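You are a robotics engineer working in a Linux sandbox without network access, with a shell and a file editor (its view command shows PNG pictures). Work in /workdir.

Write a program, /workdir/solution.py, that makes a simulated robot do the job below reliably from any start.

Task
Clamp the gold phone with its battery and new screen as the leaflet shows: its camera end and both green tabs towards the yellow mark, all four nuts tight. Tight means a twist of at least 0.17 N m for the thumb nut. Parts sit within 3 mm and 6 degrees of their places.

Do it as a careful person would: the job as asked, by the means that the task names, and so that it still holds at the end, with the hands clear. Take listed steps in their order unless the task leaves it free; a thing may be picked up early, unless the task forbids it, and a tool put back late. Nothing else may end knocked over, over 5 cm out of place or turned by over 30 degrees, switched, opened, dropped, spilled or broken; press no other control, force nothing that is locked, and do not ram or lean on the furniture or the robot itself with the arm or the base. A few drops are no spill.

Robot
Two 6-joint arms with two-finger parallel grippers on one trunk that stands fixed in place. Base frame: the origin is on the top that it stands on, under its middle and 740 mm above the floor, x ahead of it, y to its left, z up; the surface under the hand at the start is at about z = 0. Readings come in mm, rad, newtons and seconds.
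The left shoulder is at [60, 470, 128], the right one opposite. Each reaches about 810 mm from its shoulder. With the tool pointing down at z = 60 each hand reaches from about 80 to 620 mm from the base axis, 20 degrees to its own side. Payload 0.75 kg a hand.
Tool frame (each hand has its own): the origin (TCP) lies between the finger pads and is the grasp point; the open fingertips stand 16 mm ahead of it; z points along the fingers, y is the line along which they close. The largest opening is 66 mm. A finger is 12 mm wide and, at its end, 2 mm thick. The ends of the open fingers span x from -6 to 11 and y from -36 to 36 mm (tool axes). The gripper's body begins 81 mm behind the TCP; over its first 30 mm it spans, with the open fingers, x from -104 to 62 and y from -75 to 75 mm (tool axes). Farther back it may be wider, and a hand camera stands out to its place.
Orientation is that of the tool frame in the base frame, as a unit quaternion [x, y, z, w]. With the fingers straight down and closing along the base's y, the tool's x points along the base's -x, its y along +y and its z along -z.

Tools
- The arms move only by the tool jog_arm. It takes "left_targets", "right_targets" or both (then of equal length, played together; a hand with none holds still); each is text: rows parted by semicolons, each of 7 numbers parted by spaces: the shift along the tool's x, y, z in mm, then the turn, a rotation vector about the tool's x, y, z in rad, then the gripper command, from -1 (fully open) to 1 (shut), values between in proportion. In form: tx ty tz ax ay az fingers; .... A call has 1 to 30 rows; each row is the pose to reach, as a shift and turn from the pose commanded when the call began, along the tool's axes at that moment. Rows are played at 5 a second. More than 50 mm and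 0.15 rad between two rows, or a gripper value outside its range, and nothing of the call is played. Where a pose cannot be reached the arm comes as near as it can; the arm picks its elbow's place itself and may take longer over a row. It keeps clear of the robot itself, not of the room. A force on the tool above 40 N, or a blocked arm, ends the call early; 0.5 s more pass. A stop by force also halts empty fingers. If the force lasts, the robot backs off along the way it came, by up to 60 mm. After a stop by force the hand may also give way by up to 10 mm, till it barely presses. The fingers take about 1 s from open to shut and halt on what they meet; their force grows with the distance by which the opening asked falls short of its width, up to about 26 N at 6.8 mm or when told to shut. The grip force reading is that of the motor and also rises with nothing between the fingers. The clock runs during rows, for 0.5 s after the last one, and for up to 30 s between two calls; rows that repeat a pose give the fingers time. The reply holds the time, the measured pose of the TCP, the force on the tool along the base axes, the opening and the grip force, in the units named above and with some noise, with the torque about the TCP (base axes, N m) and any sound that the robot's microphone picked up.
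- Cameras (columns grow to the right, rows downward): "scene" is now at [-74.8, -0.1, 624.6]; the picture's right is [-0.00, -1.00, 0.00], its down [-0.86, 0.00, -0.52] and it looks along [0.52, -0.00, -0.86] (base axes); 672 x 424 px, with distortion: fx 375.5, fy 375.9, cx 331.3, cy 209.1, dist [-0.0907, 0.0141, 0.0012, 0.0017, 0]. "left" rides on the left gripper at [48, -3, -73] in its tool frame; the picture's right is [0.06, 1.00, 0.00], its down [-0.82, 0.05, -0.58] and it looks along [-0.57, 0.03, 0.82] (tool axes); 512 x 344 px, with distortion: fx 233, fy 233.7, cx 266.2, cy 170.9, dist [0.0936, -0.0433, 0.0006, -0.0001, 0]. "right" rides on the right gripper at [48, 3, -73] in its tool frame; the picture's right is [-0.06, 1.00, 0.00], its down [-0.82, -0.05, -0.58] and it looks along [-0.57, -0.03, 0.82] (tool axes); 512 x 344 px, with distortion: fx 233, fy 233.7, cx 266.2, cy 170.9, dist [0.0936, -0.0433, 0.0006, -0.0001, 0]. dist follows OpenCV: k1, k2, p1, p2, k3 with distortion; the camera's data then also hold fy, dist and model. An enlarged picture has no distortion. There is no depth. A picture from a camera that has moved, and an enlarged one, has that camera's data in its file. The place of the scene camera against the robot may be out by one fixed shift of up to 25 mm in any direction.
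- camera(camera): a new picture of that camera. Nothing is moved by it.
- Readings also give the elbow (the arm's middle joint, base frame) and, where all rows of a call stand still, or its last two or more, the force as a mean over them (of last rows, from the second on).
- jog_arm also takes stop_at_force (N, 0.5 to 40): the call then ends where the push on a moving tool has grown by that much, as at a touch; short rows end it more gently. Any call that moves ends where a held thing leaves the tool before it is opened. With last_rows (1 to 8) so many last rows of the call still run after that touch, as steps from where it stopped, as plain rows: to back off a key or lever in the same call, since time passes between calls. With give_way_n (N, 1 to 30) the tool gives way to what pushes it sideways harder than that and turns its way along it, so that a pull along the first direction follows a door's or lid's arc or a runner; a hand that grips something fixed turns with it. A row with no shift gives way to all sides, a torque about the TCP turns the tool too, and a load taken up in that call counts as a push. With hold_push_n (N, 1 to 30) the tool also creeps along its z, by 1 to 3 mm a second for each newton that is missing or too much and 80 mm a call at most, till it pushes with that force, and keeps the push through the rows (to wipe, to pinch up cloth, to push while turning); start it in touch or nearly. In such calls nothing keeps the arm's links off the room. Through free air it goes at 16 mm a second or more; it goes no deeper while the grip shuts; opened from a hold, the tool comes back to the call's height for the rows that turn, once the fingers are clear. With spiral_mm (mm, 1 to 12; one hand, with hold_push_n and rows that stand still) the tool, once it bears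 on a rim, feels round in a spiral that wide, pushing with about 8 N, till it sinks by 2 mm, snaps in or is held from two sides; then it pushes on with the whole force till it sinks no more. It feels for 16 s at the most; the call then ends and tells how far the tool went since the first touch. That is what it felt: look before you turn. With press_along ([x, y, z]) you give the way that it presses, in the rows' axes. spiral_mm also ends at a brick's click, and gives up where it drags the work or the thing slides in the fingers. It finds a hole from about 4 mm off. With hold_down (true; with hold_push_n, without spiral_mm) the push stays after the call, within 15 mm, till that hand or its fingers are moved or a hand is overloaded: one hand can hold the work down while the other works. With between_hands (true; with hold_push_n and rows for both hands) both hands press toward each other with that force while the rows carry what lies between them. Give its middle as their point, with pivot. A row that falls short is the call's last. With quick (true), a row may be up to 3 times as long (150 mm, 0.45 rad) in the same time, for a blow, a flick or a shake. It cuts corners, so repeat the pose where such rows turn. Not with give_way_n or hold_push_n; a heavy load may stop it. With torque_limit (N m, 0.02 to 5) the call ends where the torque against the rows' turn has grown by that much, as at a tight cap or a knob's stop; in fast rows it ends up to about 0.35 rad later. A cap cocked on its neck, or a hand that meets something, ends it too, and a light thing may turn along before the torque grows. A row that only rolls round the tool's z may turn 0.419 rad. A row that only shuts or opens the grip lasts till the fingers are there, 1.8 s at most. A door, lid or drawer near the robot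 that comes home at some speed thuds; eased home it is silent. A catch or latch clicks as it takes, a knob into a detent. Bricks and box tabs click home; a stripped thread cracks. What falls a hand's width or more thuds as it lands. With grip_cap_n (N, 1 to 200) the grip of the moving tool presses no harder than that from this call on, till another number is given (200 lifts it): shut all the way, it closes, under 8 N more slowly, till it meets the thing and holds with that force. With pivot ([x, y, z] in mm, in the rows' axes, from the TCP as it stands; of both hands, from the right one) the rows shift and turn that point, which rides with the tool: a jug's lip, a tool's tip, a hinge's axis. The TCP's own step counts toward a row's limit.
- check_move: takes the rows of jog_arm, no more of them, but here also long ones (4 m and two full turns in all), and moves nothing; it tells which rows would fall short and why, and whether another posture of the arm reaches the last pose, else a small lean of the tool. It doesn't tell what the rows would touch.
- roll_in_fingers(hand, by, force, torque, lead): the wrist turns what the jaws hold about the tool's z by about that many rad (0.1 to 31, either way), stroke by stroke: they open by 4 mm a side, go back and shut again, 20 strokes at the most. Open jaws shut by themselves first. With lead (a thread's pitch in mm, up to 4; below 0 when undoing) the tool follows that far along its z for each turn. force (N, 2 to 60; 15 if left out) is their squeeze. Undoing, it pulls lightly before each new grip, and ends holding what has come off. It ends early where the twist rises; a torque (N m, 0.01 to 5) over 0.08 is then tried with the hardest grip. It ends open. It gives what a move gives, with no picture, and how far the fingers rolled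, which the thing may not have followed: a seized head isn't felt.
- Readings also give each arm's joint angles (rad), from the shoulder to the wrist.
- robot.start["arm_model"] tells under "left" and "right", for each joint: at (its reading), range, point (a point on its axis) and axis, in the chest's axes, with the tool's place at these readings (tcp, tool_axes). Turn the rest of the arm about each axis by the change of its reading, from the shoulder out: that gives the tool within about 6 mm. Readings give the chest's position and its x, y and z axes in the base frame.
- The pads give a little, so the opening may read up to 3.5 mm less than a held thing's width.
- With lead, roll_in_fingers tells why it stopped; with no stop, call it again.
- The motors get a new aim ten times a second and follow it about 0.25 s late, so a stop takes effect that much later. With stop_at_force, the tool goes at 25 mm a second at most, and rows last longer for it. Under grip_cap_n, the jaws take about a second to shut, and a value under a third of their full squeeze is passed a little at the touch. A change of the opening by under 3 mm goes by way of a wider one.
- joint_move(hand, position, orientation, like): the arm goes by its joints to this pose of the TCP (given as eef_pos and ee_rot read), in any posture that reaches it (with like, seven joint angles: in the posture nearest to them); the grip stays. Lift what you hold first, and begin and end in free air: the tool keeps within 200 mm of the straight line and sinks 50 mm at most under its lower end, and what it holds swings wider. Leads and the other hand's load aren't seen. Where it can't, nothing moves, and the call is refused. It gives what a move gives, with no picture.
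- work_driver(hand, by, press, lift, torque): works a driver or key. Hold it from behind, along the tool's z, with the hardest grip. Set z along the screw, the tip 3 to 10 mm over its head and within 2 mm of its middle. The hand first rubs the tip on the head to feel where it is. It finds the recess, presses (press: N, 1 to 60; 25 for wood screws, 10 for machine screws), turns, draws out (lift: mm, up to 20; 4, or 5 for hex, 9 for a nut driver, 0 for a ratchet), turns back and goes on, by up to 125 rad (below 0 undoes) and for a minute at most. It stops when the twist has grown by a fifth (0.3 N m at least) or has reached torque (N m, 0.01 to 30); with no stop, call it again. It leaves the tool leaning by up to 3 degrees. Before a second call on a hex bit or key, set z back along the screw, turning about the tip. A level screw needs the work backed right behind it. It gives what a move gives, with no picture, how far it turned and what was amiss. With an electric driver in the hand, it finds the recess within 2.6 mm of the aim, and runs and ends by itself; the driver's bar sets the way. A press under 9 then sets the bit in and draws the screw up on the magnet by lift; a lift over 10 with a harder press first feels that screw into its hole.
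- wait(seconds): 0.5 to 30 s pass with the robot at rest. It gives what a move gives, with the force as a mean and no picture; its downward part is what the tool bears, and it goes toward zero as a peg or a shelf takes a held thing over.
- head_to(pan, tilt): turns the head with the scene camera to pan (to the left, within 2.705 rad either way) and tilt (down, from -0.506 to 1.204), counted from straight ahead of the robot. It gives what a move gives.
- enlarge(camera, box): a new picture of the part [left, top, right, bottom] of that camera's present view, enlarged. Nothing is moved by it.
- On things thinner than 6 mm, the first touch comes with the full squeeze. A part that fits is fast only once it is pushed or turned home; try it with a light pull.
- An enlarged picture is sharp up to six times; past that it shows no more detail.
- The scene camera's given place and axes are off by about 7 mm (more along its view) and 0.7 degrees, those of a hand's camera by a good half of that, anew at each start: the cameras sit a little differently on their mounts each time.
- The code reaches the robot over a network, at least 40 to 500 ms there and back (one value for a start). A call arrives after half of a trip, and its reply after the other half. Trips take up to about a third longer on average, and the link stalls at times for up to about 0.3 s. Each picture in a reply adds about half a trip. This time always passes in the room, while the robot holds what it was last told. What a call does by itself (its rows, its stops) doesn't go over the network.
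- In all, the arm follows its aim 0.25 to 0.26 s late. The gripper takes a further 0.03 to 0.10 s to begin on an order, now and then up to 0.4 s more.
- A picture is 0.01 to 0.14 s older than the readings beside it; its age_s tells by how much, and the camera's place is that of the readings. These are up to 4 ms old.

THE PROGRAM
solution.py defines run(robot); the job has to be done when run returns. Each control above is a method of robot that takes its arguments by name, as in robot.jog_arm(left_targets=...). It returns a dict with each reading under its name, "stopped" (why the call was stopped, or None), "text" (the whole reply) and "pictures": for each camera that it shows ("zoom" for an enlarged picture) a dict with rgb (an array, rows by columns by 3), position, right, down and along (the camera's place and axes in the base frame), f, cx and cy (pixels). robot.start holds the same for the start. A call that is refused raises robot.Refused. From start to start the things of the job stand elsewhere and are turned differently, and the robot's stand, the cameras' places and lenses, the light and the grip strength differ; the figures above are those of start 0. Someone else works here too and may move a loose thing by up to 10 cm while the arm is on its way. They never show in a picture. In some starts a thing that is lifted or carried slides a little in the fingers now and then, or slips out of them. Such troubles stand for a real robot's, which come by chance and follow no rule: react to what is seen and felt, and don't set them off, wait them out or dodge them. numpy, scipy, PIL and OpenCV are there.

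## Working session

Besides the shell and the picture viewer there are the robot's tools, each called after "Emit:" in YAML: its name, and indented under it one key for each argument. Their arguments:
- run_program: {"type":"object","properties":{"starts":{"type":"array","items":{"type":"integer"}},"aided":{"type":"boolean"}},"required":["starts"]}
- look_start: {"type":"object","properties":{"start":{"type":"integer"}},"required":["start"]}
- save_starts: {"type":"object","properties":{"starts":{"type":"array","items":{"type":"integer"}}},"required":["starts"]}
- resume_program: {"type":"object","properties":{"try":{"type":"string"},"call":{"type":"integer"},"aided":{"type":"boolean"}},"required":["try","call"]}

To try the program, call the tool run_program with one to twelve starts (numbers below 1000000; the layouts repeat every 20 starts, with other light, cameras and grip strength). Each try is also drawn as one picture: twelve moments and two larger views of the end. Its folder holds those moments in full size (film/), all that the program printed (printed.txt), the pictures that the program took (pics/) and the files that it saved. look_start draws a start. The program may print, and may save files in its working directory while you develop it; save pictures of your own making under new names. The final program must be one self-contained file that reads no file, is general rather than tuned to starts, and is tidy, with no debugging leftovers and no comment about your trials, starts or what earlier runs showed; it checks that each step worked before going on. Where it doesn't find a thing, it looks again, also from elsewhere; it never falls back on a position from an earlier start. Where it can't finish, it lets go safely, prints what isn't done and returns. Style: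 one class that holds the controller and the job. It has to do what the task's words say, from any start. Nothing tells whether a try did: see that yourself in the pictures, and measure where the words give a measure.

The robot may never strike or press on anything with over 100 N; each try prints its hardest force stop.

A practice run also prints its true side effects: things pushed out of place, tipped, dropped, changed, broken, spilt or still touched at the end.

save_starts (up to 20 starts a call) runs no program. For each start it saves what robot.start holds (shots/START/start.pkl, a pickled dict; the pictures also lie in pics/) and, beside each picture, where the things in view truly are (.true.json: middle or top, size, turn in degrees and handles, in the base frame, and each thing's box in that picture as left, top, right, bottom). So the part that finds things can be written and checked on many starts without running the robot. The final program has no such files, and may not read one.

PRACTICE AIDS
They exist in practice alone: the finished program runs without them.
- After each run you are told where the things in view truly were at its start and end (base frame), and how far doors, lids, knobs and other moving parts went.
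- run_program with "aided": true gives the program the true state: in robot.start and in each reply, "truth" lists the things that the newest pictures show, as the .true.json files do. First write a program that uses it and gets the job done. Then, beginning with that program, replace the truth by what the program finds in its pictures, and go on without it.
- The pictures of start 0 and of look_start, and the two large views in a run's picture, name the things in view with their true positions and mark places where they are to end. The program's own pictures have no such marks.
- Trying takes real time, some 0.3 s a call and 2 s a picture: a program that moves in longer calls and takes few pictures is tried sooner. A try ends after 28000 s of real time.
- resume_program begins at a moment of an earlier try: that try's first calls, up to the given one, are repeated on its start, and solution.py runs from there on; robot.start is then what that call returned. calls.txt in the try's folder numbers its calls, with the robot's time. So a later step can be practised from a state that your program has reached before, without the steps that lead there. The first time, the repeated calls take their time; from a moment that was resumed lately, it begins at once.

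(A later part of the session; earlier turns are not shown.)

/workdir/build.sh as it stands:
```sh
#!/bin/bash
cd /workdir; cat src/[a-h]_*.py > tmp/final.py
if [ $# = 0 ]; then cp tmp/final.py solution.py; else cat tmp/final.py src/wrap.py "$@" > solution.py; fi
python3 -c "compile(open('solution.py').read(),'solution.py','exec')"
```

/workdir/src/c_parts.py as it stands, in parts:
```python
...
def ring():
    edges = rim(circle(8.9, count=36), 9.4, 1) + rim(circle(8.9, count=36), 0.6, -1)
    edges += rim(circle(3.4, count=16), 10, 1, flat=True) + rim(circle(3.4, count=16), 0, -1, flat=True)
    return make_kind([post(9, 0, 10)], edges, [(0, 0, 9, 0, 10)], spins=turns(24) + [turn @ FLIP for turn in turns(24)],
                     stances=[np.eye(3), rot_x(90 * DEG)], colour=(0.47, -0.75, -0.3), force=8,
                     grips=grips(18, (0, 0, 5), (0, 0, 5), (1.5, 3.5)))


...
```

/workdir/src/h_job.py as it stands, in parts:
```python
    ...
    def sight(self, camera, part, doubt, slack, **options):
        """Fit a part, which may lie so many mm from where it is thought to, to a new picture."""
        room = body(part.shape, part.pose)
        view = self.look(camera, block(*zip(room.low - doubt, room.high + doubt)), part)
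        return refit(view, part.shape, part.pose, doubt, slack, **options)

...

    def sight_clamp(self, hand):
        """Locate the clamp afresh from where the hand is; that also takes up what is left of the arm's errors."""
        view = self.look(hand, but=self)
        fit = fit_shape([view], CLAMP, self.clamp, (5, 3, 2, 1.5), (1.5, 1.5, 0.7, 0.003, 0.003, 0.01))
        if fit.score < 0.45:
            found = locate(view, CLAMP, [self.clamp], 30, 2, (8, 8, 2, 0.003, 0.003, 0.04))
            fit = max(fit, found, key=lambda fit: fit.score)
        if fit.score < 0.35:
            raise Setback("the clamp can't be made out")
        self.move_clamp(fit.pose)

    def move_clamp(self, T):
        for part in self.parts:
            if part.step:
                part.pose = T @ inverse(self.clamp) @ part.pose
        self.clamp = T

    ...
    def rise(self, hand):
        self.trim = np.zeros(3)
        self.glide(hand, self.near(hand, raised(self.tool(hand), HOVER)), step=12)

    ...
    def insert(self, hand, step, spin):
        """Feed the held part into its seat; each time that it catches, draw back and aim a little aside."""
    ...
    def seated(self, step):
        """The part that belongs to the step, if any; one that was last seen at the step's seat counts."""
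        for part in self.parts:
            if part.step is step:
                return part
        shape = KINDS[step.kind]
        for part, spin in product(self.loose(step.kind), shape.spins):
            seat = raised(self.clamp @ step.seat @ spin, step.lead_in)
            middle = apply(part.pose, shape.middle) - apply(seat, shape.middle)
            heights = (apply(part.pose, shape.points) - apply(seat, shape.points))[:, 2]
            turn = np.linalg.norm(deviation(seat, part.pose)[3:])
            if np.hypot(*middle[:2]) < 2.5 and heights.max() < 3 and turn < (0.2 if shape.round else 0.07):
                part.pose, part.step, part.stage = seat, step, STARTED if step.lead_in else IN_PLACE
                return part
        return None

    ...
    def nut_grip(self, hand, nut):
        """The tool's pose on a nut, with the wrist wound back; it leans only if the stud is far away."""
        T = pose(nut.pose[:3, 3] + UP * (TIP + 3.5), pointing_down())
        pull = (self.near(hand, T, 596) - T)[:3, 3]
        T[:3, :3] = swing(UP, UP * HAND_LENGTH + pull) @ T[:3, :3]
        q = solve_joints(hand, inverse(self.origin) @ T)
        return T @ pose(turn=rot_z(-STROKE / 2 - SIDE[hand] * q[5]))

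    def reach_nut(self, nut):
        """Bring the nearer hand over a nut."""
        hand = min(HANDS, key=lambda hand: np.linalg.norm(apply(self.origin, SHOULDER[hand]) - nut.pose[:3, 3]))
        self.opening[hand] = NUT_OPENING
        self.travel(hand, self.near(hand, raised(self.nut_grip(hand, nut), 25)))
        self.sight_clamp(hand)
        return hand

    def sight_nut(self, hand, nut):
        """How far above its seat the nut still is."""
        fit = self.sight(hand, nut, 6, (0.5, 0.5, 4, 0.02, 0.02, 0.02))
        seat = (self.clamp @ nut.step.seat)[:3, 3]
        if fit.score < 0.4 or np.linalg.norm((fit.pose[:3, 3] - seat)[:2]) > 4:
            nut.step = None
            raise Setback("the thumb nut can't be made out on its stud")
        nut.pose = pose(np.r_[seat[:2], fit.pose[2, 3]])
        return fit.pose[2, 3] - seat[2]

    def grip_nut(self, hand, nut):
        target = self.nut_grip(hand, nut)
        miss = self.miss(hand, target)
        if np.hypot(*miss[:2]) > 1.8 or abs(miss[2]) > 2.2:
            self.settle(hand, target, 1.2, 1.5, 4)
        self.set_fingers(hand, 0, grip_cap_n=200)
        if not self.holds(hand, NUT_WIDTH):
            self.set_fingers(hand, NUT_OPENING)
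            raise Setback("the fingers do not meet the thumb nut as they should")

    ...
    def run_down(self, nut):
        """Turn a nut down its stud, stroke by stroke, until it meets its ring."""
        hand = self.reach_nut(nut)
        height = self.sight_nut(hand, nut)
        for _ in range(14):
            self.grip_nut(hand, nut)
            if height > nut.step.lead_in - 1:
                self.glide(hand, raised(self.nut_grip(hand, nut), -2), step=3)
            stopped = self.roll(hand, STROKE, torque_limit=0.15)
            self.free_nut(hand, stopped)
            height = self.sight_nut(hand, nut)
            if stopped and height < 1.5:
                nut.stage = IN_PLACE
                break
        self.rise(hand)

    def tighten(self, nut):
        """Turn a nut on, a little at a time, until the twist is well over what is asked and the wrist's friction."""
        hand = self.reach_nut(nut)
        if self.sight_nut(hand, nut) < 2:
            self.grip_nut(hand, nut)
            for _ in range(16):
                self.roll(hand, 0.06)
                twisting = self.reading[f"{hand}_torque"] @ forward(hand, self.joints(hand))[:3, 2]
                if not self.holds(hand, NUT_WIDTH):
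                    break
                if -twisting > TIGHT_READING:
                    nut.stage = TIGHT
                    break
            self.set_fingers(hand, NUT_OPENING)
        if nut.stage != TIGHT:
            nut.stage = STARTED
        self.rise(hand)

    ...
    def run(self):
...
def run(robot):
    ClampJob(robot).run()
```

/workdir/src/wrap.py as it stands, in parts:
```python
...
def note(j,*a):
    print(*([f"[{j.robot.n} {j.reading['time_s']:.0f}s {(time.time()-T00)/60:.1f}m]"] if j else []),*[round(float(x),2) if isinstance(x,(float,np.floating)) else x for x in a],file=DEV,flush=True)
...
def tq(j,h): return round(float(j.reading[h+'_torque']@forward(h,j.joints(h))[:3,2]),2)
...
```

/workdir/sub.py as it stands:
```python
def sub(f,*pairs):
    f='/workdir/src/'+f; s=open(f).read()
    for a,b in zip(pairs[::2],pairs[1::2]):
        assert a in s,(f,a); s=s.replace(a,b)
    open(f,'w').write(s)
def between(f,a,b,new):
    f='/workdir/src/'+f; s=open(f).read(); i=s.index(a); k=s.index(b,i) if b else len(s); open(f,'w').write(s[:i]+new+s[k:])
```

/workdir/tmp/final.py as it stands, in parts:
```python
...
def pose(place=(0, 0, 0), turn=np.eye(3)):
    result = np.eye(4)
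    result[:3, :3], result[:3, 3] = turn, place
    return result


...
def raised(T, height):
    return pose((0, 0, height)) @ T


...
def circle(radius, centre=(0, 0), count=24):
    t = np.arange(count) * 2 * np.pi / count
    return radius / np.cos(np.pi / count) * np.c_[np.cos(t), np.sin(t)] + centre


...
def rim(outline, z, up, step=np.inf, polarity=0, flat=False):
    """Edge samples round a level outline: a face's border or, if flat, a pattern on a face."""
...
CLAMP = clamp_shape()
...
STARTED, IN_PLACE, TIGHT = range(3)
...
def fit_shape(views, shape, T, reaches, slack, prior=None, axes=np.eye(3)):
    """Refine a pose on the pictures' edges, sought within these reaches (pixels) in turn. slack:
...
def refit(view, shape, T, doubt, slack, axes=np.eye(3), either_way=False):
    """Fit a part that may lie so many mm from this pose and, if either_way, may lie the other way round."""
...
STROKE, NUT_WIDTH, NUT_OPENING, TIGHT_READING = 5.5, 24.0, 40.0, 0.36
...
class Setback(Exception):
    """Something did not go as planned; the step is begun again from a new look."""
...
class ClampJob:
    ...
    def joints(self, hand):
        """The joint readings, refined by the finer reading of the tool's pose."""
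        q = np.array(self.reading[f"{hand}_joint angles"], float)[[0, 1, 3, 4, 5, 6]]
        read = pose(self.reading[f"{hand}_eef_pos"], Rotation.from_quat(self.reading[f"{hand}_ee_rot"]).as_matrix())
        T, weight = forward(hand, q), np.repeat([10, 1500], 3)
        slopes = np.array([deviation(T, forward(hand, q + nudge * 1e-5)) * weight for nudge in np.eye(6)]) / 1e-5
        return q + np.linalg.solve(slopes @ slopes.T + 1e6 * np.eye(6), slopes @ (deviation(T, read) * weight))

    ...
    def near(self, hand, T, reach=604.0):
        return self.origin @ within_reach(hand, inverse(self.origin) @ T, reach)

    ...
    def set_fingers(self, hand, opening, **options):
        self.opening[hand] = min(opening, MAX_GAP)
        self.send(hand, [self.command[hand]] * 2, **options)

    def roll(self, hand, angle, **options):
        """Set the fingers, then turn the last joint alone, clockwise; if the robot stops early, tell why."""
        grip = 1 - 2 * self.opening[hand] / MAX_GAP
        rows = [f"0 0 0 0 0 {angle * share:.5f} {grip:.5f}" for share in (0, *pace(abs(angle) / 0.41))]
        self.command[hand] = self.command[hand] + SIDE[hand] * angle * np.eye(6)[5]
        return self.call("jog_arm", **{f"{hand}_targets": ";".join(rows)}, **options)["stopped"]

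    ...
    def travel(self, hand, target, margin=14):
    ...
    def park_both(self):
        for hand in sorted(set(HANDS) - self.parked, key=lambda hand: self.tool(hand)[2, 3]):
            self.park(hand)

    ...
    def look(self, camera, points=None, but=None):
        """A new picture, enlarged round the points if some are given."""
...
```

```bash
cd /workdir && cat src/f_survey.py src/g_plan.py src/wrap.py sum.sh dev.py sub.py
```

```text
    # ------------------------------------------------------------ finding the parts

    def rested(self, shape, T, eye, riser, piled):
        """The pose slid along the line of sight until the part lies on a riser this high or on whatever is under it."""
        things = [body(CLAMP, self.clamp)] + [body(part.shape, part.pose) for part in self.parts if piled or part.step]
        for _ in range(3):
            ray, points = apply(T, shape.middle) - eye, apply(raised(T, 30), shape.points)
            fall = min(height_above(points, self.board) - riser, height_above(points, things))
            T = pose(ray / ray[2] * (30 - fall)) @ T
        return T

    def identify(self, view, shape, place, headings):
        """The best fit of a part that stands or leans, in any of its ways, at about this place."""
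        scale, eye, small = magnification(view, place), view.camera[:3, 3], shape.radius < 30
        stances = [(stance, 0.02 if small else 0.1, 0.03 * (k > 0)) for k, stance in enumerate(shape.stances)]
        stances += ([(rot_x(a * DEG), 0.3, 0.1) for a in (25, 55, -25, 150)] if small else
                    [(rot(np.array(lean) * DEG), 0.1, 0) for lean in ((9, 0, 0), (-9, 0, 0), (0, 12, 0), (0, -12, 0))])
        fits = []
        for stance, tilt, doubt in stances:
            middle = apply(self.rested(shape, pose(place, stance) @ pose(-shape.middle), eye, shape.riser, False),
                           shape.middle)
            trials = [pose(middle, rot_z(heading) @ stance) @ pose(-shape.middle)
                      for heading in ([0] if shape.round and abs(stance[2, 2]) > 0.99 else headings)]
            fit = locate(view, shape, trials, 16 * scale, max(2, scale),
                         (20, 20, 2 if small else 6, tilt, tilt, 0.2))
            rests = [self.rested(shape, fit.pose, eye, riser, not small) for riser in {shape.riser, 0}]
            fit = max((fit_shape([view], shape, T, (3, 2), (9, 9, 0.5, tilt, tilt, 0.2)) for T in rests),
                      key=lambda fit: fit.merit + 0.005 * fit.pose[2, 3])
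            fit.merit -= doubt
            fits.append(fit)
            if fit.merit > 0.7:
                break
        return max(fits, key=lambda fit: fit.merit)

    def chart(self, camera):
        """A new picture with a grid of places on the table in it and its pixels' colours."""
        view = self.look(camera)
        board = block(range(-130, 130, 8), range(-390, 390, 8), [9.5])
        board = board[inside(view, project(view, board)) & ~hidden(board, view.camera[:3, 3], view.blockers, 0.7)]
        grey = np.median(sample(view.rgb, project(view, board[None]))[0], axis=0)
        places = level_grid(np.arange(-500, 500, CELL), np.arange(-720, 720, CELL), 15)
        pixels, features = project(view, places), colour_features(view.rgb, grey)
        if self.table is None:
            blue = np.linalg.norm((sample(features, pixels) - TABLE_BLUE) * (1, 1, 0.3), axis=-1) < 0.13
            blue = cv2.morphologyEx(np.uint8(blue & inside(view, pixels)), cv2.MORPH_OPEN, np.ones((9, 9)))
            self.table = cv2.fillConvexPoly(np.zeros_like(blue), cv2.convexHull(cv2.findNonZero(blue)), 1) > 0
        return Record(camera=camera, view=view, grey=grey, places=places, pixels=pixels, features=features)

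    def search(self, chart, kind, thorough):
        """Look closely at the patches of a part's colour that nothing known explains, till enough are found.
        A thorough search takes in the top of what is already in the clamp."""
        shape, doubtful = KINDS[kind], []
        alike, untried = likeness(chart.features, shape.colour), self.table & inside(chart.view, chart.pixels)

        def accept(fit):
            self.parts.append(Record(kind=kind, shape=shape, pose=fit.pose, step=None, stage=None, mishaps=0))

        while self.missing(kind) and len(doubtful) < 5:
            known = [body(part.shape, part.pose) for part in self.parts
                     if not (thorough and part.step and part.kind != kind)]
            free = 1 - cv2.dilate(silhouettes(chart.view, self.furniture + known), np.ones((3, 3)))
            cell, heading = best_patch(sample(alike * free, chart.pixels) * untried, shape.patch, CELL)
            place, reach = chart.places[cell], shape.radius + 16
            headings = np.arange(0, 360, 10 if shape.radius < 30 else 4) * DEG
            if max(shape.patch) > 30:
                headings = headings[abs(np.sin(headings - heading)) < 0.3]
            close = self.look(chart.camera, place + block((-reach, reach), (-reach, reach), (-15, 15)))
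            fit = self.identify(close, shape, place, headings)
            coloured = 0.12 < colour_share(close, chart.grey, shape, fit.pose) < 1.3
            fit.merit *= coloured and not self.taken(chart.view, shape, fit.pose)
            if fit.merit > 0.58:
                accept(fit)
            else:
                untried &= np.linalg.norm(chart.places - place, axis=-1) > min(shape.patch) + 6
                doubtful.append(fit)
        for fit in sorted(doubtful, key=lambda fit: -fit.merit):
            if self.missing(kind) and fit.merit > 0.45 and not self.taken(chart.view, shape, fit.pose):
                accept(fit)

    def missing(self, kind):
        return sum(step.kind == kind for step in STEPS) - sum(part.kind == kind for part in self.parts)

    def taken(self, view, shape, T):
        """Whether a known part already accounts for what was seen in that direction."""
        eye = view.camera[:3, 3]
        way = unit(apply(T, shape.middle) - eye)
        return any(np.linalg.norm(np.cross(apply(part.pose, part.shape.middle) - eye, way))
                   < (12 if part.shape is shape else 0 if part.step else 6) for part in self.parts)

    def find_missing(self, chart, thorough):
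        for kind in sorted(KINDS, key=lambda kind: -max(KINDS[kind].patch)):
            self.search(chart, kind, thorough)
        return len(self.parts) == len(STEPS)

    def still_there(self, chart, part):
        if self.on_clamp(part):
            fit = self.sight("scene", part, 6, SEATED_SLACK)
            if fit.score < 0.4:
                return False
            part.pose = fit.pose
        in_view = inside(chart.view, project(chart.view, part.pose[:3, 3]))
        return not in_view or colour_share(chart.view, chart.grey, part.shape, part.pose) > 0.1

    def survey(self):
        """With the hands aside, check that all is where it was and find what is not: first with the head's
        camera, then over the clamp with a hand's, then with the head turned to either side."""
        self.park_both()
        chart = self.chart("scene")
        self.forget(*(part for part in self.parts if not part.step and not self.still_there(chart, part)))
        if self.find_missing(chart, False):
            return
        for hand in HANDS:
            self.opening[hand] = MAX_GAP
            for T in self.viewpoints(hand, 2, 190):
                self.travel(hand, T, 40)
                if self.find_missing(self.chart(hand), True):
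                    return
        self.park_both()
        for pan, tilt in HEAD_AIMS[::-1]:
            if self.find_clamp(pan, tilt) and len(self.parts) < len(STEPS):
                self.find_missing(self.chart("scene"), True)

    # ------------------------------------------------------------ planning

    def strain(self, hand, T, rise):
        """How awkward it is for the arm to come down to this tool pose from so far above it."""
        if T[2, 2] > -0.55 or abs(T[2, 1]) > 0.4:
            return np.inf
        low, q = self.angles(hand, T), self.angles(hand, raised(T, rise))
        if low is None or q is None or q[2] < 0.42:
            return np.inf
        excess = np.maximum([0.9 - q[2], 0.7 - q[4], q[4] - 1.9, abs(q[5]) - 2.4], 0)
        return excess ** 2 @ (4, 6, 10, 4) + 0.02 * abs(q[5]) + 7 * (1 + T[2, 2])

    def crowding(self, hand, T, opening, obstacles):
        """How near the hand comes to things on its way down to this tool pose."""
        cost = 0.0
        for height, needed, wanted in ((0, 0.3, 0.3), (4, 1.5, 4.5), (14, 2, 6), (30, 2, 6)):
            for piece, more in zip(self.hand_bodies(hand, raised(T, height), opening), (0, 8)):
                room = min(piece.low[2], clearance(piece, obstacles, wanted + 2 * more))
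                if room < needed + more:
                    return np.inf
                cost += 0.15 * max(wanted + 2 * more - room, 0) / (1 + more / 2)
        return cost

    def reaching(self, shape, T, obstacles, rise, slits, floor=-np.inf):
        """A function that gives, for a hand and a grip, the best way to a part at this pose: its cost,
        the part's spin and the fingers' opening (slits: how much wider than the part, the best first)."""
        @lru_cache(None)
        def best(hand, index):
            grip, result = shape.grips[index], Record(cost=np.inf)
            tools = [T @ spin @ grip.pose for spin in shape.spins]
            strains = [self.strain(hand, tool, rise) for tool in tools]
            for k, (rank, slit) in product(np.argsort(strains), enumerate(slits)):
                cost, spin, opening = strains[k] + 0.6 * rank, shape.spins[k], min(grip.width + slit, MAX_GAP)
                if cost < result.cost - 0.05:
                    cost += self.crowding(hand, raised(tools[k], shortfall(tools[k], floor)), opening, obstacles)
                    if cost < result.cost:
                        result = Record(cost=cost, spin=spin, opening=opening)
            return result
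        return best

    def cheapest(self, shape, start, end):
        """The best hand and grip to take a part in one of these ways and set it down in one of those."""
        result = Record(cost=np.inf)
        for hand, (index, grip) in product(HANDS, enumerate(shape.grips)):
            if grip.cost + start(hand, index).cost < result.cost:
                cost = grip.cost + start(hand, index).cost + end(hand, index).cost
                if cost < result.cost:
                    result = Record(cost=cost, hand=hand, grip=grip, take=start(hand, index), leave=end(hand, index))
        return result

    def free_places(self, part):
        """Bare patches of table or board, with room for this part, that both hands reach."""
        shape, places, obstacles = part.shape, [], self.obstacles(part)
        things = [other for other in obstacles if other is not self.board[0]]
        for place in apply(self.origin, block(range(130, 340, 15), range(-120, 121, 20), [0])):
            disc = place * (1, 1, 0) + prism(circle(shape.radius + 10, count=8), 60, 60)
            heights = [60 - height_above(point[None], self.board) for point in disc[::2]]
            patch = body(make_shape([post(shape.radius, 0, 30, place[:2])]))
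            room = clearance(patch, things, 45)
            if np.ptp(heights) < 1 and room > 18:
                reach = max(np.linalg.norm((apply(self.origin, SHOULDER[hand]) - place)[:2]) for hand in HANDS)
                places.append((max(reach, 520) - 3 * room, place * (1, 1, 0) + UP * max(heights[0], 0)))
        chosen = []
        for _, place in sorted(places, key=lambda option: option[0]):
            if all(np.linalg.norm(place - other) > 50 for other in chosen):
                chosen.append(place)
        return chosen[:3]

    def best_move(self, step, leeway):
        """The best move that brings a loose part to the step's seat or, failing that, nearer to it.
        leeway: by how much the fingertips may land too early on what lies beside the part."""
        shape, moves, loose = KINDS[step.kind], [], self.loose(step.kind)
        loose = [part for part in loose if self.on_clamp(part)] or loose
        starts = [self.reaching(shape, raised(part.pose, leeway), self.obstacles(part), 25, (12, 7)) for part in loose]
        seat = self.reaching(shape, raised(self.clamp @ step.seat, step.lead_in), self.obstacles(), step.entry + 5,
                             (6,), self.clamp[2, 3] + step.floor + leeway)

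        def consider(move, part, penalty, goal=None, rest=None):
            move.cost += penalty + part.mishaps
            move.part, move.goal, move.rest, move.leeway = part, goal, rest, leeway
            moves.append(move)

        def best():
            return min(moves, key=lambda move: move.cost, default=Record(cost=np.inf))

        for part, start in zip(loose, starts):
            consider(self.cheapest(shape, start, seat), part, 0)
        for stance, (part, start), tip in product(shape.stances, zip(loose, starts), TIPS):
            upright, rise, tipped = stance[2, 2] > 0.5, stance[2, 2] - part.pose[2, 2], tip[2, 2] < 1
            penalty = 3 + 2 * tipped + (0 if upright else 12 if rise > 0.5 else 20)
            if best().cost < penalty + 0.5 or rise < (0.5 if tipped else -0.3):
                continue
            obstacles = self.obstacles(part)
            for place in self.free_places(part):
                for heading in turns(1 if shape.round and upright and not tipped else 12):
                    goal, rest = (standing(shape, place, heading @ turn @ stance) for turn in (tip, np.eye(3)))
                    move = self.cheapest(shape, start, self.reaching(shape, goal, obstacles, 25, (10,)))
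                    if upright and move.cost + penalty < best().cost:
                        move.cost += self.cheapest(shape, self.reaching(shape, rest, obstacles, 25, (12,)), seat).cost
                    consider(move, part, penalty, goal, rest)
                if best().cost < penalty + 3:
                    break
        return best()

    def plan(self, step):
        for leeway in (0, 2.5, 6):
            move = self.best_move(step, leeway)
            if move.cost < np.inf:
                return move
        self.forget(*self.loose(step.kind))
        raise Setback(f"no {step.kind} is found within reach")


# ======== dev wrapper
import pickle, time, traceback, base64, zlib
np.set_printoptions(precision=2, suppress=True, linewidth=250)
T00=time.time(); import os
DEV=open('dev.txt','w')
class Logged:
    def __init__(s, robot):
        s.r=robot; s.start=robot.start; s.Refused=robot.Refused; s.f=open('log.pkl','wb'); s.n=0; s.put(('start',{},robot.start))
    def put(s,e):
        r={k:v for k,v in e[2].items() if k!='pictures'}; r['pictures']={k:{a:b for a,b in p.items() if a!='rgb'} for k,p in e[2].get('pictures',{}).items()}
        pickle.dump((e[0],e[1],r),s.f); s.f.flush()
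    def __getattr__(s,name):
        def f(**k):
            try: r=getattr(s.r,name)(**k)
            except s.Refused as e:
                s.n+=1; s.put((name,k,{'refused':str(e)})); note(None,'REFUSED',name,e); raise
            s.n+=1; s.put((name,k,r))
            if r.get('stopped'): note(None,'STOPPED',s.n,r['stopped'])
            return r
        return f
def note(j,*a):
    print(*([f"[{j.robot.n} {j.reading['time_s']:.0f}s {(time.time()-T00)/60:.1f}m]"] if j else []),*[round(float(x),2) if isinstance(x,(float,np.floating)) else x for x in a],file=DEV,flush=True)
def dv(a,b,axes=np.eye(3)): d=deviation(a,b,axes); return np.r_[d[:3],np.degrees(d[3:])].round(1)
def after(name,fn,before=lambda *a,**k:None):
    old=getattr(ClampJob,name)
    def new(j,*a,**k):
        b=before(j,*a,**k)
        try: r=old(j,*a,**k)
        except Setback as e:
            if not getattr(e,'told',0): e.told=1; note(j,'SETBACK in',name,e)
            raise
        fn(j,b,r,*a,**k); return r
    setattr(ClampJob,name,new)
def dump(j):
    d={k:v for k,v in vars(j).items() if k not in('robot','reading','scene','parts','hold','furniture','board')}
    d['parts']=[dict(vars(p),shape=None,step=[s is p.step for s in STEPS].index(True) if p.step else None) for p in j.parts]
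    d['hold']=j.hold and dict(vars(j.hold),part=[p is j.hold.part for p in j.parts].index(True))
    d['scene']={k:v for k,v in vars(j.scene).items() if k in('camera','size','centre','focal','distortion')}; d['furniture']=j.furniture[:1]; d['board']=j.board
    return d
def restore(j,d):
    d=dict(d); d['parts']=[Record(**dict(p,shape=KINDS[p['kind']],step=None if p['step'] is None else STEPS[p['step']])) for p in d['parts']]
    d['hold']=d['hold'] and Record(**dict(d['hold'],part=d['parts'][d['hold']['part']])); d['scene']=Record(**d['scene'])
    d['furniture']=d['furniture']+[body(s,d['origin']) for s in TRUNK]; vars(j).update(d)
STATES=open('states.pkl','wb'); FITS=open('fits.pkl','wb')
def keep(j,*a): pickle.dump((j.robot.n,dump(j)),STATES); STATES.flush()
def lean(T): return round(float(np.degrees(np.arccos(-T[2,2]))))
def fitnote(j,T0,fit,hand,part,doubt,slack,axes=np.eye(3),**k):
    note(j,'  sight',part.kind,'score',fit.score,'n',round(fit.count),dv(T0,fit.pose,axes)); sc=hand=='scene'; pickle.dump((j.robot.n,part.kind,T0,fit.pose,j.scene.camera if sc else j.tool(hand)@j.mount[hand],pose((0,0,-900)) if sc else j.tool(hand),9 if sc else j.reading[hand+'_finger_gap'],bool(j.hold),fit.score),FITS); FITS.flush()
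after('plan',lambda j,b,m,step:note(j,'PLAN',[s is step for s in STEPS].index(True),step.kind,m.hand,'cost',m.cost,'at',apply(inverse(j.origin),m.part.pose[:3,3]).round(),'tilt',180-lean(m.part.pose),'lean',lean(m.part.pose@m.take.spin@m.grip.pose),lean(m.grip.pose),'seat' if m.goal is None else apply(inverse(j.origin),m.goal[:3,3]).round()),keep)
after('sight',fitnote,lambda j,h,p,*a,**k:p.pose)
after('sight_clamp',lambda j,b,r,h:note(j,'  clamp',dv(np.eye(4),j.clamp)))
after('settle',lambda j,b,r,h,T,*a:note(j,'  settle',r,j.robot.n-b,'miss',j.miss(h,T),'trim',j.trim),lambda j,*a:j.robot.n)
after('feed',lambda j,b,r,*a:note(j,'  sink',bool(r)))
after('standing_off',lambda j,b,r,h,seat:note(j,'  off',r[0],r[1],'F',j.reading[h+'_wrist_force']))
after('sway_down',lambda j,b,r,h,T,rad:note(j,'  sway miss',j.miss(h,T)))
def tq(j,h): return round(float(j.reading[h+'_torque']@forward(h,j.joints(h))[:3,2]),2)
after('roll',lambda j,b,r,h,a,**k:a>0 and note(j,'STROKE' if a>1 else '  turn',h,abs(j.joints(h)[5]-b),'tq',tq(j,h),'gap',j.reading[h+'_finger_gap'],r or '',j.reading['text'][-90:] if 'sound' in j.reading['text'] else ''),lambda j,h,*a,**k:j.joints(h)[5])
after('sight_nut',lambda j,b,r,h,n:note(j,'  nut height',r))
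after('tighten',lambda j,b,r,n:note(j,'TIGHT',n.stage),keep)
after('run_down',lambda j,b,r,n:note(j,'TIGHT run',n.stage),keep)
class Cap(BaseException): pass
CAP=9999
def capped(j,*a):
    if j.reading['time_s']>CAP: raise Cap()
after('advance',lambda *a:None,capped)
after('set_fingers',lambda j,b,r,h,o,**k:note(j,'  fingers',o,'gap',j.reading[h+'_finger_gap'],'force',j.reading[h+'_gripper_force']))
after('survey',lambda j,b,r:note(j,'SURVEY',len(j.parts)))
after('calibrate',lambda j,b,r,h:note(j,'CAL',h,r,len(j.sightings),np.degrees(j.offsets[h]),dv(CAMERA_MOUNT[h],j.mount[h]),inverse(j.origin)[:3,3]))
for _n in ('pick','seat','set_down','insert','advance','let_go'): after(_n,lambda *a,**k:None)
def run(robot):
    j=ClampJob(Logged(robot))
    try: main(j)
    except Cap: print('CAP')
    except Exception: note(j,traceback.format_exc()); print('CRASH',traceback.format_exc()[-300:])
    note(j,'END'); keep(j)
def main(j): j.run()
#!/bin/bash
# sum.sh run start [from-call] [to-call]
python3 - "$@" <<'P'
import sys,re,glob
d=glob.glob(f'/workdir/runs/{int(sys.argv[1]):03d}_start{sys.argv[2]}')[0]
a=int(sys.argv[3]) if len(sys.argv)>3 else None; b=int(sys.argv[4]) if len(sys.argv)>4 else 1e9
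n=0; line=''
for l in open(d+'/dev.txt'):
    m=re.match(r'\[(\d+) (\d+)s [^\]]*\] *(.*)',l); t=m.group(3) if m else l.strip(); n=int(m.group(1)) if m else n
    t=re.sub(r' +',' ',t).replace('[ ','[').replace(' ]',']').replace('; the commanded pose is now the measured one','')
    if a is not None:
        if a<=n<=b: print(n,t[:150])
        continue
    if t.startswith('PLAN'):
        p=re.match(r'PLAN (\d+) (\w+ )?(\w+) (l|r)\w+ cost (\S+) at .*?\] tilt (\d+) lean (\d+) \d+ (.*)',t)
        line+=f" |{n} {p[1]}{p[4]}"+(f" c{float(p[5]):.0f}" if float(p[5])>1 else '')+(f" t{p[6]}" if int(p[6])>5 and int(p[6])<175 else '')+(f" L{p[7]}" if int(p[7])>8 else '')+('' if p[8]=='seat' else ' stage')+':'
    elif t.startswith('sight'):
        s=float(re.search(r'score (\S+)',t).group(1))
        if s<0.55: line+=f' s{s:.2f}'
    elif t.startswith('sink'): line+='v' if 'True' in t else 'X'
    elif t.startswith('sway'): line+='~'
    elif t.startswith('STROKE'): line+='O' if 'stop' in t else 'o'
    elif t.startswith('turn'): last=re.search(r'tq (\S+)',t)[1]; line+='.'
    elif t.startswith('TIGHT run'): line+='' if t[-1]=='1' else '!'
    elif t.startswith('TIGHT'): line+=(last if 'last' in dir() else '')+('' if t[-1]=='2' else '!')+' '
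    elif t.startswith('SETBACK'): line+=f' <{n} '+t[11:64]+'>'
    elif t.startswith('SURVEY'): line+=' S'+t[7:]
    elif t.startswith(('GAVE','END','Trace','REFUSED')): line+=f' {t[:60]}'+(f' {n} {m.group(2)}s' if t=='END' else '')
print(d[-9:].split('start')[1],line)
P
import sys, json, glob, pickle
from PIL import Image
import os,time
os.system('cat /workdir/src/[a-h]_*.py > /workdir/tmp/final.py')
exec(compile(open('/workdir/tmp/final.py').read(),'/workdir/tmp/final.py','exec'))
np.set_printoptions(precision=2,suppress=True,linewidth=200)
def loadpic(f):
    p=json.load(open(f[:-4]+'.json')); p['rgb']=np.array(Image.open(f).convert('RGB')); return p
def load(f):
    p=loadpic(f); return make_view(p,stated_pose(p))
def draw(v,items,s=1,reach=2,crop=None):
    im=cv2.resize(v.rgb.clip(0,255).astype(np.uint8),None,fx=s,fy=s,interpolation=cv2.INTER_CUBIC)
    for shape,T in items:
        E=visible_edges(v,shape,T)
        if len(E)==0: continue
        tg,n,w=match_edges(v,E,T,reach); px=project(v,apply(T,E[:,:3])); r=((tg-px)*n).sum(1)
        for p,ri,wi in zip(px,r,w): cv2.circle(im,tuple(int(round(x)) for x in (p+.5)*s-.5),1 if s>1 else 0,(0,255,0) if abs(ri)<1 and wi>.3 else (255,0,0),-1)
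    return im
def grid(ims,cols,out='tmp/a.png'):
    h=max(i.shape[0] for i in ims); w=max(i.shape[1] for i in ims); rows=(len(ims)+cols-1)//cols
    m=np.zeros((h*rows,w*cols,3),np.uint8)
    for k,i in enumerate(ims): m[k//cols*h:k//cols*h+i.shape[0],k%cols*w:k%cols*w+i.shape[1]]=i
    Image.fromarray(m).save(out)
def geofit(maker,G,data,keys,reaches=(5,4,3,2.5,2,2)):
    from scipy.spatial import cKDTree
    G=dict(G)
    for reach in reaches:
        A=np.eye(len(keys))*1.0; B=np.zeros(len(keys))
        for d in data:
            kw=d[3] if len(d)>3 else {}
            sh=maker(**G,**kw); shp=[maker(**dict(G,**{k:G[k]+1e-3}),**kw) for k in keys]
            v=d[0]; T=d[1]=fit_shape([v],sh,d[1],(reach,reach),d[2]).pose
            E=visible_edges(v,sh,T); tg,n,w=match_edges(v,E,T,reach); px=project(v,apply(T,E[:,:3])); r=((tg-px)*n).sum(1); W=w/(1+(r/(.4*reach))**2)**2
            Jg=[]
            for s in shp:
                E2=visible_edges(v,s,T); dd,i=cKDTree(E2[:,:6]).query(E[:,:6])
                Jg.append(np.where(dd<.01,((project(v,apply(T,E2[i,:3]))-px)*n).sum(1)*1e3,0))
            Jg=np.array(Jg).T
            J=np.stack([((project(v,apply(displaced(T,u*1e-3),E[:,:3]))-px)*n).sum(1)*1e3 for u in np.eye(6)],1)
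            Jg=Jg-J@np.linalg.solve((J.T*W)@J+np.diag(1/np.square(d[2])),(J.T*W)@Jg)
            A+=(Jg.T*W)@Jg; B+=(Jg.T*W)@r
        for k,dx in zip(keys,np.linalg.solve(A,B)): G[k]+=dx
    print({k:round(float(G[k]),2) for k in keys})
    return G

def readlog(d):
    L=[]; f=open(d+'/log.pkl','rb')
    while True:
        try: L.append(pickle.load(f))
        except EOFError: break
    fs=[x for x in sorted(glob.glob(d+'/pics/*.png'),key=lambda x:int(x.split('/')[-1].split('_')[0])) if not x.split('/')[-1].startswith('000_')]; k=0
    for n,a,r in L:
        for c,p in r.get('pictures',{}).items():
            if n=='start': p['file']=d+f'/pics/000_{c}.png'
            elif k<len(fs): p['file']=fs[k]; k+=1
    return L
def withrgb(r):
    r=dict(r); r['pictures']={c:dict(p,rgb=np.array(Image.open(p['file']).convert('RGB'))) for c,p in r.get('pictures',{}).items()}; return r
class EndOfLog(BaseException): pass
class Replay:
    class Refused(Exception): pass
    def __init__(s,d): s.L=readlog(d); s.start=withrgb(s.L[0][2]); s.n=0
    def __getattr__(s,name):
        def f(**k):
            s.n+=1
            if s.n>=len(s.L) or s.L[s.n][0]!=name: raise EndOfLog(s.n,name)
            if 'refused' in s.L[s.n][2]: raise s.Refused(s.L[s.n][2]['refused'])
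            return withrgb(s.L[s.n][2])
        return f
def readall(f):
    f=open(f,'rb'); L=[]
    while True:
        try: L.append(pickle.load(f))
        except EOFError: return L
def picture(L,n): return list(withrgb(L[n][2])['pictures'].values())[0]
def showfits(d,ns,cols=3,s=1,extra=[]):
    L=readlog(d); ims=[]
    for n,kind,T0,T,cam,tool,gap,held,score in readall(d+'/fits.pkl'):
        if n in ns:
            v=make_view(picture(L,n),cam,[body(fingers(round(gap)),tool)]); im=draw(v,[(KINDS[kind],T)]+extra,2); cv2.putText(im,f'{n} {score:.2f}',(4,24),0,.9,(255,255,0),2); ims.append(cv2.resize(im,None,fx=s/2,fy=s/2,interpolation=cv2.INTER_AREA))
    grid(ims,cols)
def startkey(n): return tuple(pickle.load(open(f'shots/{n}/start.pkl','rb'))['right_eef_pos'])
def restore(j,d):
    d=dict(d); d['parts']=[Record(**dict(p,shape=KINDS[p['kind']],step=None if p['step'] is None else STEPS[p['step']])) for p in d['parts']]
    d['hold']=d['hold'] and Record(**dict(d['hold'],part=d['parts'][d['hold']['part']])); d['scene']=Record(**d['scene'])
    d['furniture']=d['furniture']+[body(s,d['origin']) for s in TRUNK]; vars(j).update(d)
def job(d,n=None,L=None):
    L=L or readlog(d); S=readall(d+'/states.pkl'); s=[s for s in S if n is None or s[0]<=n][-1]
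    j=ClampJob(Record(start=withrgb(L[0][2]))); restore(j,s[1]); j.reading=[r for _,_,r in L[:(n or s[0])+1] if 'left_eef_pos' in r][-1]; return j
def deg(x): return (np.array(x)*[1,1,1,57.3,57.3,57.3]).round(2)
def closefits(d,ns,L=None,s=3,half=75):
    L=L or readlog(d); ims=[]
    for n,kind,T0,T,cam,tool,gap,held,score in readall(d+'/fits.pkl'):
        if n in ns:
            v=make_view(picture(L,n),cam,[body(fingers(round(gap)),tool)]); im=draw(v,[(KINDS[kind],T)],s)
            c=(project(v,apply(T,KINDS[kind].middle))*s).astype(int).clip(half*s,np.array(im.shape[1::-1])-half*s); im=im[c[1]-half*s:c[1]+half*s,c[0]-half*s:c[0]+half*s].copy()
            cv2.putText(im,f'{d[-2:]} {n} {score:.2f}',(4,24),0,.7,(255,255,0),2); ims.append(im)
    return ims
def sub(f,*pairs):
    f='/workdir/src/'+f; s=open(f).read()
    for a,b in zip(pairs[::2],pairs[1::2]):
        assert a in s,(f,a); s=s.replace(a,b)
    open(f,'w').write(s)
def between(f,a,b,new):
    f='/workdir/src/'+f; s=open(f).read(); i=s.index(a); k=s.index(b,i) if b else len(s); open(f,'w').write(s[:i]+new+s[k:])
```

```bash
cd /workdir && cat > tmp/e.py <<'E'
import sys; sys.path.insert(0,'/workdir')
from sub import *
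between('h_job.py','    def sight_clamp','    def move_clamp','''    def sight_clamp(self, hand):
        """Locate the clamp from where the hand is. It is fixed, so that takes up what is left of the arm's errors."""
        view, slack = self.look(hand, but=self), (1.5, 1.5, 0.7, 0.004, 0.004, 0.012)
        fit = fit_shape([view], CLAMP, np.eye(4), (5, 3, 2, 1.5), slack)
        if fit.score < 0.6:
            fit = max(fit, refit(view, CLAMP, np.eye(4), 5, slack), key=lambda fit: fit.score)
        if fit.score < 0.35:
            raise Setback("the clamp can't be made out")
        self.move_clamp(fit.pose)

''')
sub('f_survey.py','''        self.park_both()
        chart = self.chart("scene")
''','''        self.park_both()
        self.move_clamp(np.eye(4))
        chart = self.chart("scene")
''')
sub('c_parts.py','''    edges = rim(circle(8.9, count=36), 9.4, 1) + rim(circle(8.9, count=36), 0.6, -1)
    edges += rim(circle(3.4, count=16), 10, 1, flat=True) + rim(circle(3.4, count=16), 0, -1, flat=True)
''','''    edges = rim(circle(9, count=36), 9.4, 1) + rim(circle(9, count=36), 0.6, -1)
    edges += rim(circle(3.45, count=16), 9.3, 1, flat=True) + rim(circle(3.45, count=16), 0.7, -1, flat=True)
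''')
sub('h_job.py','''            if np.hypot(*middle[:2]) < 2.5 and heights.max() < 3 and turn < (0.2 if shape.round else 0.07):
''','''            if np.less((np.hypot(*middle[:2]), heights.max(), turn), (3.5, 5, 0.2) if shape.round else (2.5, 3, 0.07)).all():
''',
'''        self.travel(hand, self.near(hand, raised(self.nut_grip(hand, nut), 25)))
        self.sight_clamp(hand)
''','''        self.travel(hand, self.near(hand, raised(self.nut_grip(hand, nut), 25)))
''')
between('h_job.py','    def sight_nut','    def grip_nut','''    def sight_nut(self, hand, nut):
        """How far above its seat the nut still is."""
        fit = self.sight(hand, nut, 6, (2, 2, 4, 0.02, 0.02, 0.02))
        offset = (fit.pose - self.clamp @ nut.step.seat)[:3, 3]
        if fit.score < 0.4 or np.hypot(*offset[:2]) > 7:
            nut.step = None
            raise Setback("the thumb nut can't be made out on its stud")
        nut.pose = pose(fit.pose[:3, 3])
        return offset[2]

''')
E
python3 tmp/e.py; grep -n "nut height" runs/020_start1/dev.txt | head -30; ./sum.sh 20 1; cat tmp/nuts.py; cat src/exp6.py
```

```text
298:[501 1046s 27.1m]   nut height 5.64
303:[507 1061s 27.7m]   nut height 4.76
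307:[511 1071s 28.2m]   nut height 3.65
311:[515 1082s 28.7m]   nut height 2.92
315:[519 1092s 29.1m]   nut height 2.23
319:[523 1102s 29.6m]   nut height 1.15
323:[527 1112s 30.0m]   nut height 0.75
328:[533 1124s 30.5m]   nut height -0.21
356:[577 1209s 32.9m]   nut height 5.68
361:[585 1229s 33.6m]   nut height 4.99
365:[589 1239s 34.1m]   nut height 4.1
369:[593 1251s 34.6m]   nut height 2.99
373:[597 1261s 35.0m]   nut height 2.43
378:[604 1278s 35.6m]   nut height 1.2
382:[608 1288s 36.0m]   nut height 0.73
386:[612 1298s 36.4m]   nut height -0.4
391:[618 1305s 36.7m]   nut height -0.35
407:[647 1377s 38.3m]   nut height 7.86
412:[654 1399s 39.2m]   nut height 6.12
416:[659 1412s 39.8m]   nut height 5.21
421:[667 1434s 40.7m]   nut height 4.29
425:[671 1444s 41.1m]   nut height 3.31
429:[675 1456s 41.7m]   nut height 2.34
433:[679 1467s 42.4m]   nut height 1.07
439:[686 1482s 43.0m]   nut height 0.18
455:[713 1546s 44.6m]   nut height 5.37
460:[721 1566s 45.5m]   nut height 4.52
464:[725 1576s 46.0m]   nut height 3.31
468:[729 1586s 46.6m]   nut height 2.65
472:[733 1597s 47.1m]   nut height 1.53
1  S20 |59 0r:X~v |84 1r:~v |107 2r c3 stage: |119 2l:~v |144 3r c3 stage: |158 3l:~v |183 4l:~v |202 5l:~v |221 6l:Xv |246 7l:~v |268 8l:~v |288 9l t6:v |308 10r:~v |332 11r c3 L29: |334 11r c3 L26:~v |359 12r:~v |379 13r L15:X~v |408 14r c2 L30: s0.45 s0.51XXXXX~v |458 15r L15:~v |478 16l:vooooooO |534 17l:XXXvoooooooO |619 18r c1 L15:vooooooO |687 19r c4 t89 L44:vooooooO..........-0.43 .........-0.43 ..........0.02! O <824 tighten the fingers do not meet the thumb nut as they> S20.....-0.52 ..-0.42  END 852 1829s
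import re,sys,glob
for s in sys.argv[2:]:
    d=glob.glob(f'runs/{int(sys.argv[1]):03d}_start{s}')[0]; line=''
    for l in open(d+'/dev.txt'):
        m=re.match(r'\[(\d+) (\d+)s [^\]]*\] *(.*)',l)
        if not m: continue
        t=m[3]; w=t.split()
        if t.startswith('nut height'): h=w[2]
        if t.startswith('STROKE') and 'stop' in t: line+=f' O{w[2]}({w[4]},h{h})'
        if t.startswith('turn'): line+=f' {abs(float(w[4]))*100:.0f}'; gap=w[6]
        if t.startswith('TIGHT'):
            if 'run' in t: line+=f'>h{h} '
            else: print(s,m[1],line,'gap',gap,'h',h,t[-1]); line=''
START=int(os.getcwd().split('start')[-1])
class Cap(BaseException): pass
def tq(j,h): return round(j.reading[h+'_torque'][2],3)
def tighten(j,nut):
    hand=min(HANDS,key=lambda h:np.linalg.norm(apply(j.origin,SHOULDER[h])-nut.pose[:3,3]))
    j.opening[hand]=40
    j.travel(hand,j.near(hand,raised(j.nut_grip(hand,nut),25))); j.sight_clamp(hand)
    for stroke in range(13):
        j.sight_nut(hand,nut); target=j.nut_grip(hand,nut)
        j.settle(hand,target,1.2,1.5,3)
        j.set_fingers(hand,0,grip_cap_n=15 if START==5 else 200)
        if stroke==0: j.glide(hand,raised(j.tool(hand),-1.5),step=3)
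        q0=j.joints(hand)[5]; t0=tq(j,hand); z0=j.tool(hand)[2,3]
        stopped=j.roll(hand,STROKE,torque_limit=0.15)
        note(j,'STROKE',hand,'nut z',nut.pose[2,3],'turned',abs(j.joints(hand)[5]-q0),'tq',t0,tq(j,hand),'F',j.reading[hand+'_wrist_force'],'dz',j.tool(hand)[2,3]-z0,'q',j.joints(hand),stopped)
        if stopped:
            note(j,[l for l in j.reading['text'].split('\n') if not l.startswith(('left_','right_','chest','head','time'))])
            if abs(j.joints(hand)[5]-q0)<3.5:
                j.set_fingers(hand,0,grip_cap_n=200); out=[]
                for k in range(14):
                    j.roll(hand,0.1); out.append((round(abs(j.joints(hand)[5]-q0),2),tq(j,hand)))
                    if 'sound' in j.reading['text']: note(j,j.reading['text'][-200:])
                    if abs(tq(j,hand))>(0.45 if START==5 else 9): break
                note(j,'CURVE',[(float(a),b) for a,b in out]); nut.done=abs(out[-1][1])>.25
        j.opening[hand]=40; j.roll(hand,0); j.roll(hand,0)
        if stopped: j.stay(hand)
        back=-(SIDE[hand]*j.joints(hand)[5]+STROKE/2)
        j.roll(hand,back)
        if nut.done: break
    j.sight_nut(hand,nut); note(j,'NUT END',nut.pose[2,3]); j.rise(hand); nut.done=True
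ClampJob.tighten=tighten
def capped(j,*a):
    if j.reading['time_s']>CAP: raise Cap()
after('advance',lambda *a:None,capped)
CAP=720
def main(j):
    try:
        j.get_ready()
        for k in {5:[10,12,16,13,18],7:[11,14,17,15,19]}.get(START,range(20)): j.carry_out(STEPS[k],8)
    except Cap: pass
    except Setback as e: note(j,'GAVE UP',e)
```

```bash
cd /workdir && cat > tmp/e.py <<'E'
import sys; sys.path.insert(0,'/workdir')
from sub import *
sub('h_job.py','if stopped and height < 1.5:','if stopped and height < 2.5:','if self.sight_nut(hand, nut) < 2:','if self.sight_nut(hand, nut) < 3:',
'''            if np.less((np.hypot(*middle[:2]), heights.max(), turn), (3.5, 5, 0.2) if shape.round else (2.5, 3, 0.07)).all():
''','''            limits = (3.5, 5, 0.2) if shape.round else (2.5, 3, 0.07)
            if np.less((np.hypot(*middle[:2]), heights.max(), turn), limits).all():
''')
E
python3 tmp/e.py; cat > src/exp8.py <<'E'
CAP=2600
def main(j):
    j.run(); note(j,'END job')
    if int(os.getcwd().split('start')[-1]) in (5,6,9):
        for nut in [p for p in j.parts if p.step and p.step.lead_in and p.stage==TIGHT]:
            hand=j.reach_nut(nut); j.sight_nut(hand,nut); j.grip_nut(hand,nut); out=[]; q0=j.joints(hand)[5]
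            for k in range(14):
                j.roll(hand,-0.06); out.append(f"{abs(j.joints(hand)[5]-q0):.2f}:{tq(j,hand)}")
            note(j,'LOOSEN',' '.join(out)); j.set_fingers(hand,NUT_OPENING); j.rise(hand)
E
./build.sh src/exp8.py; nproc; free -g | head -2
```

```text
2
               total        used        free      shared  buff/cache   available
Mem:               3           0           3           0           0           3
```

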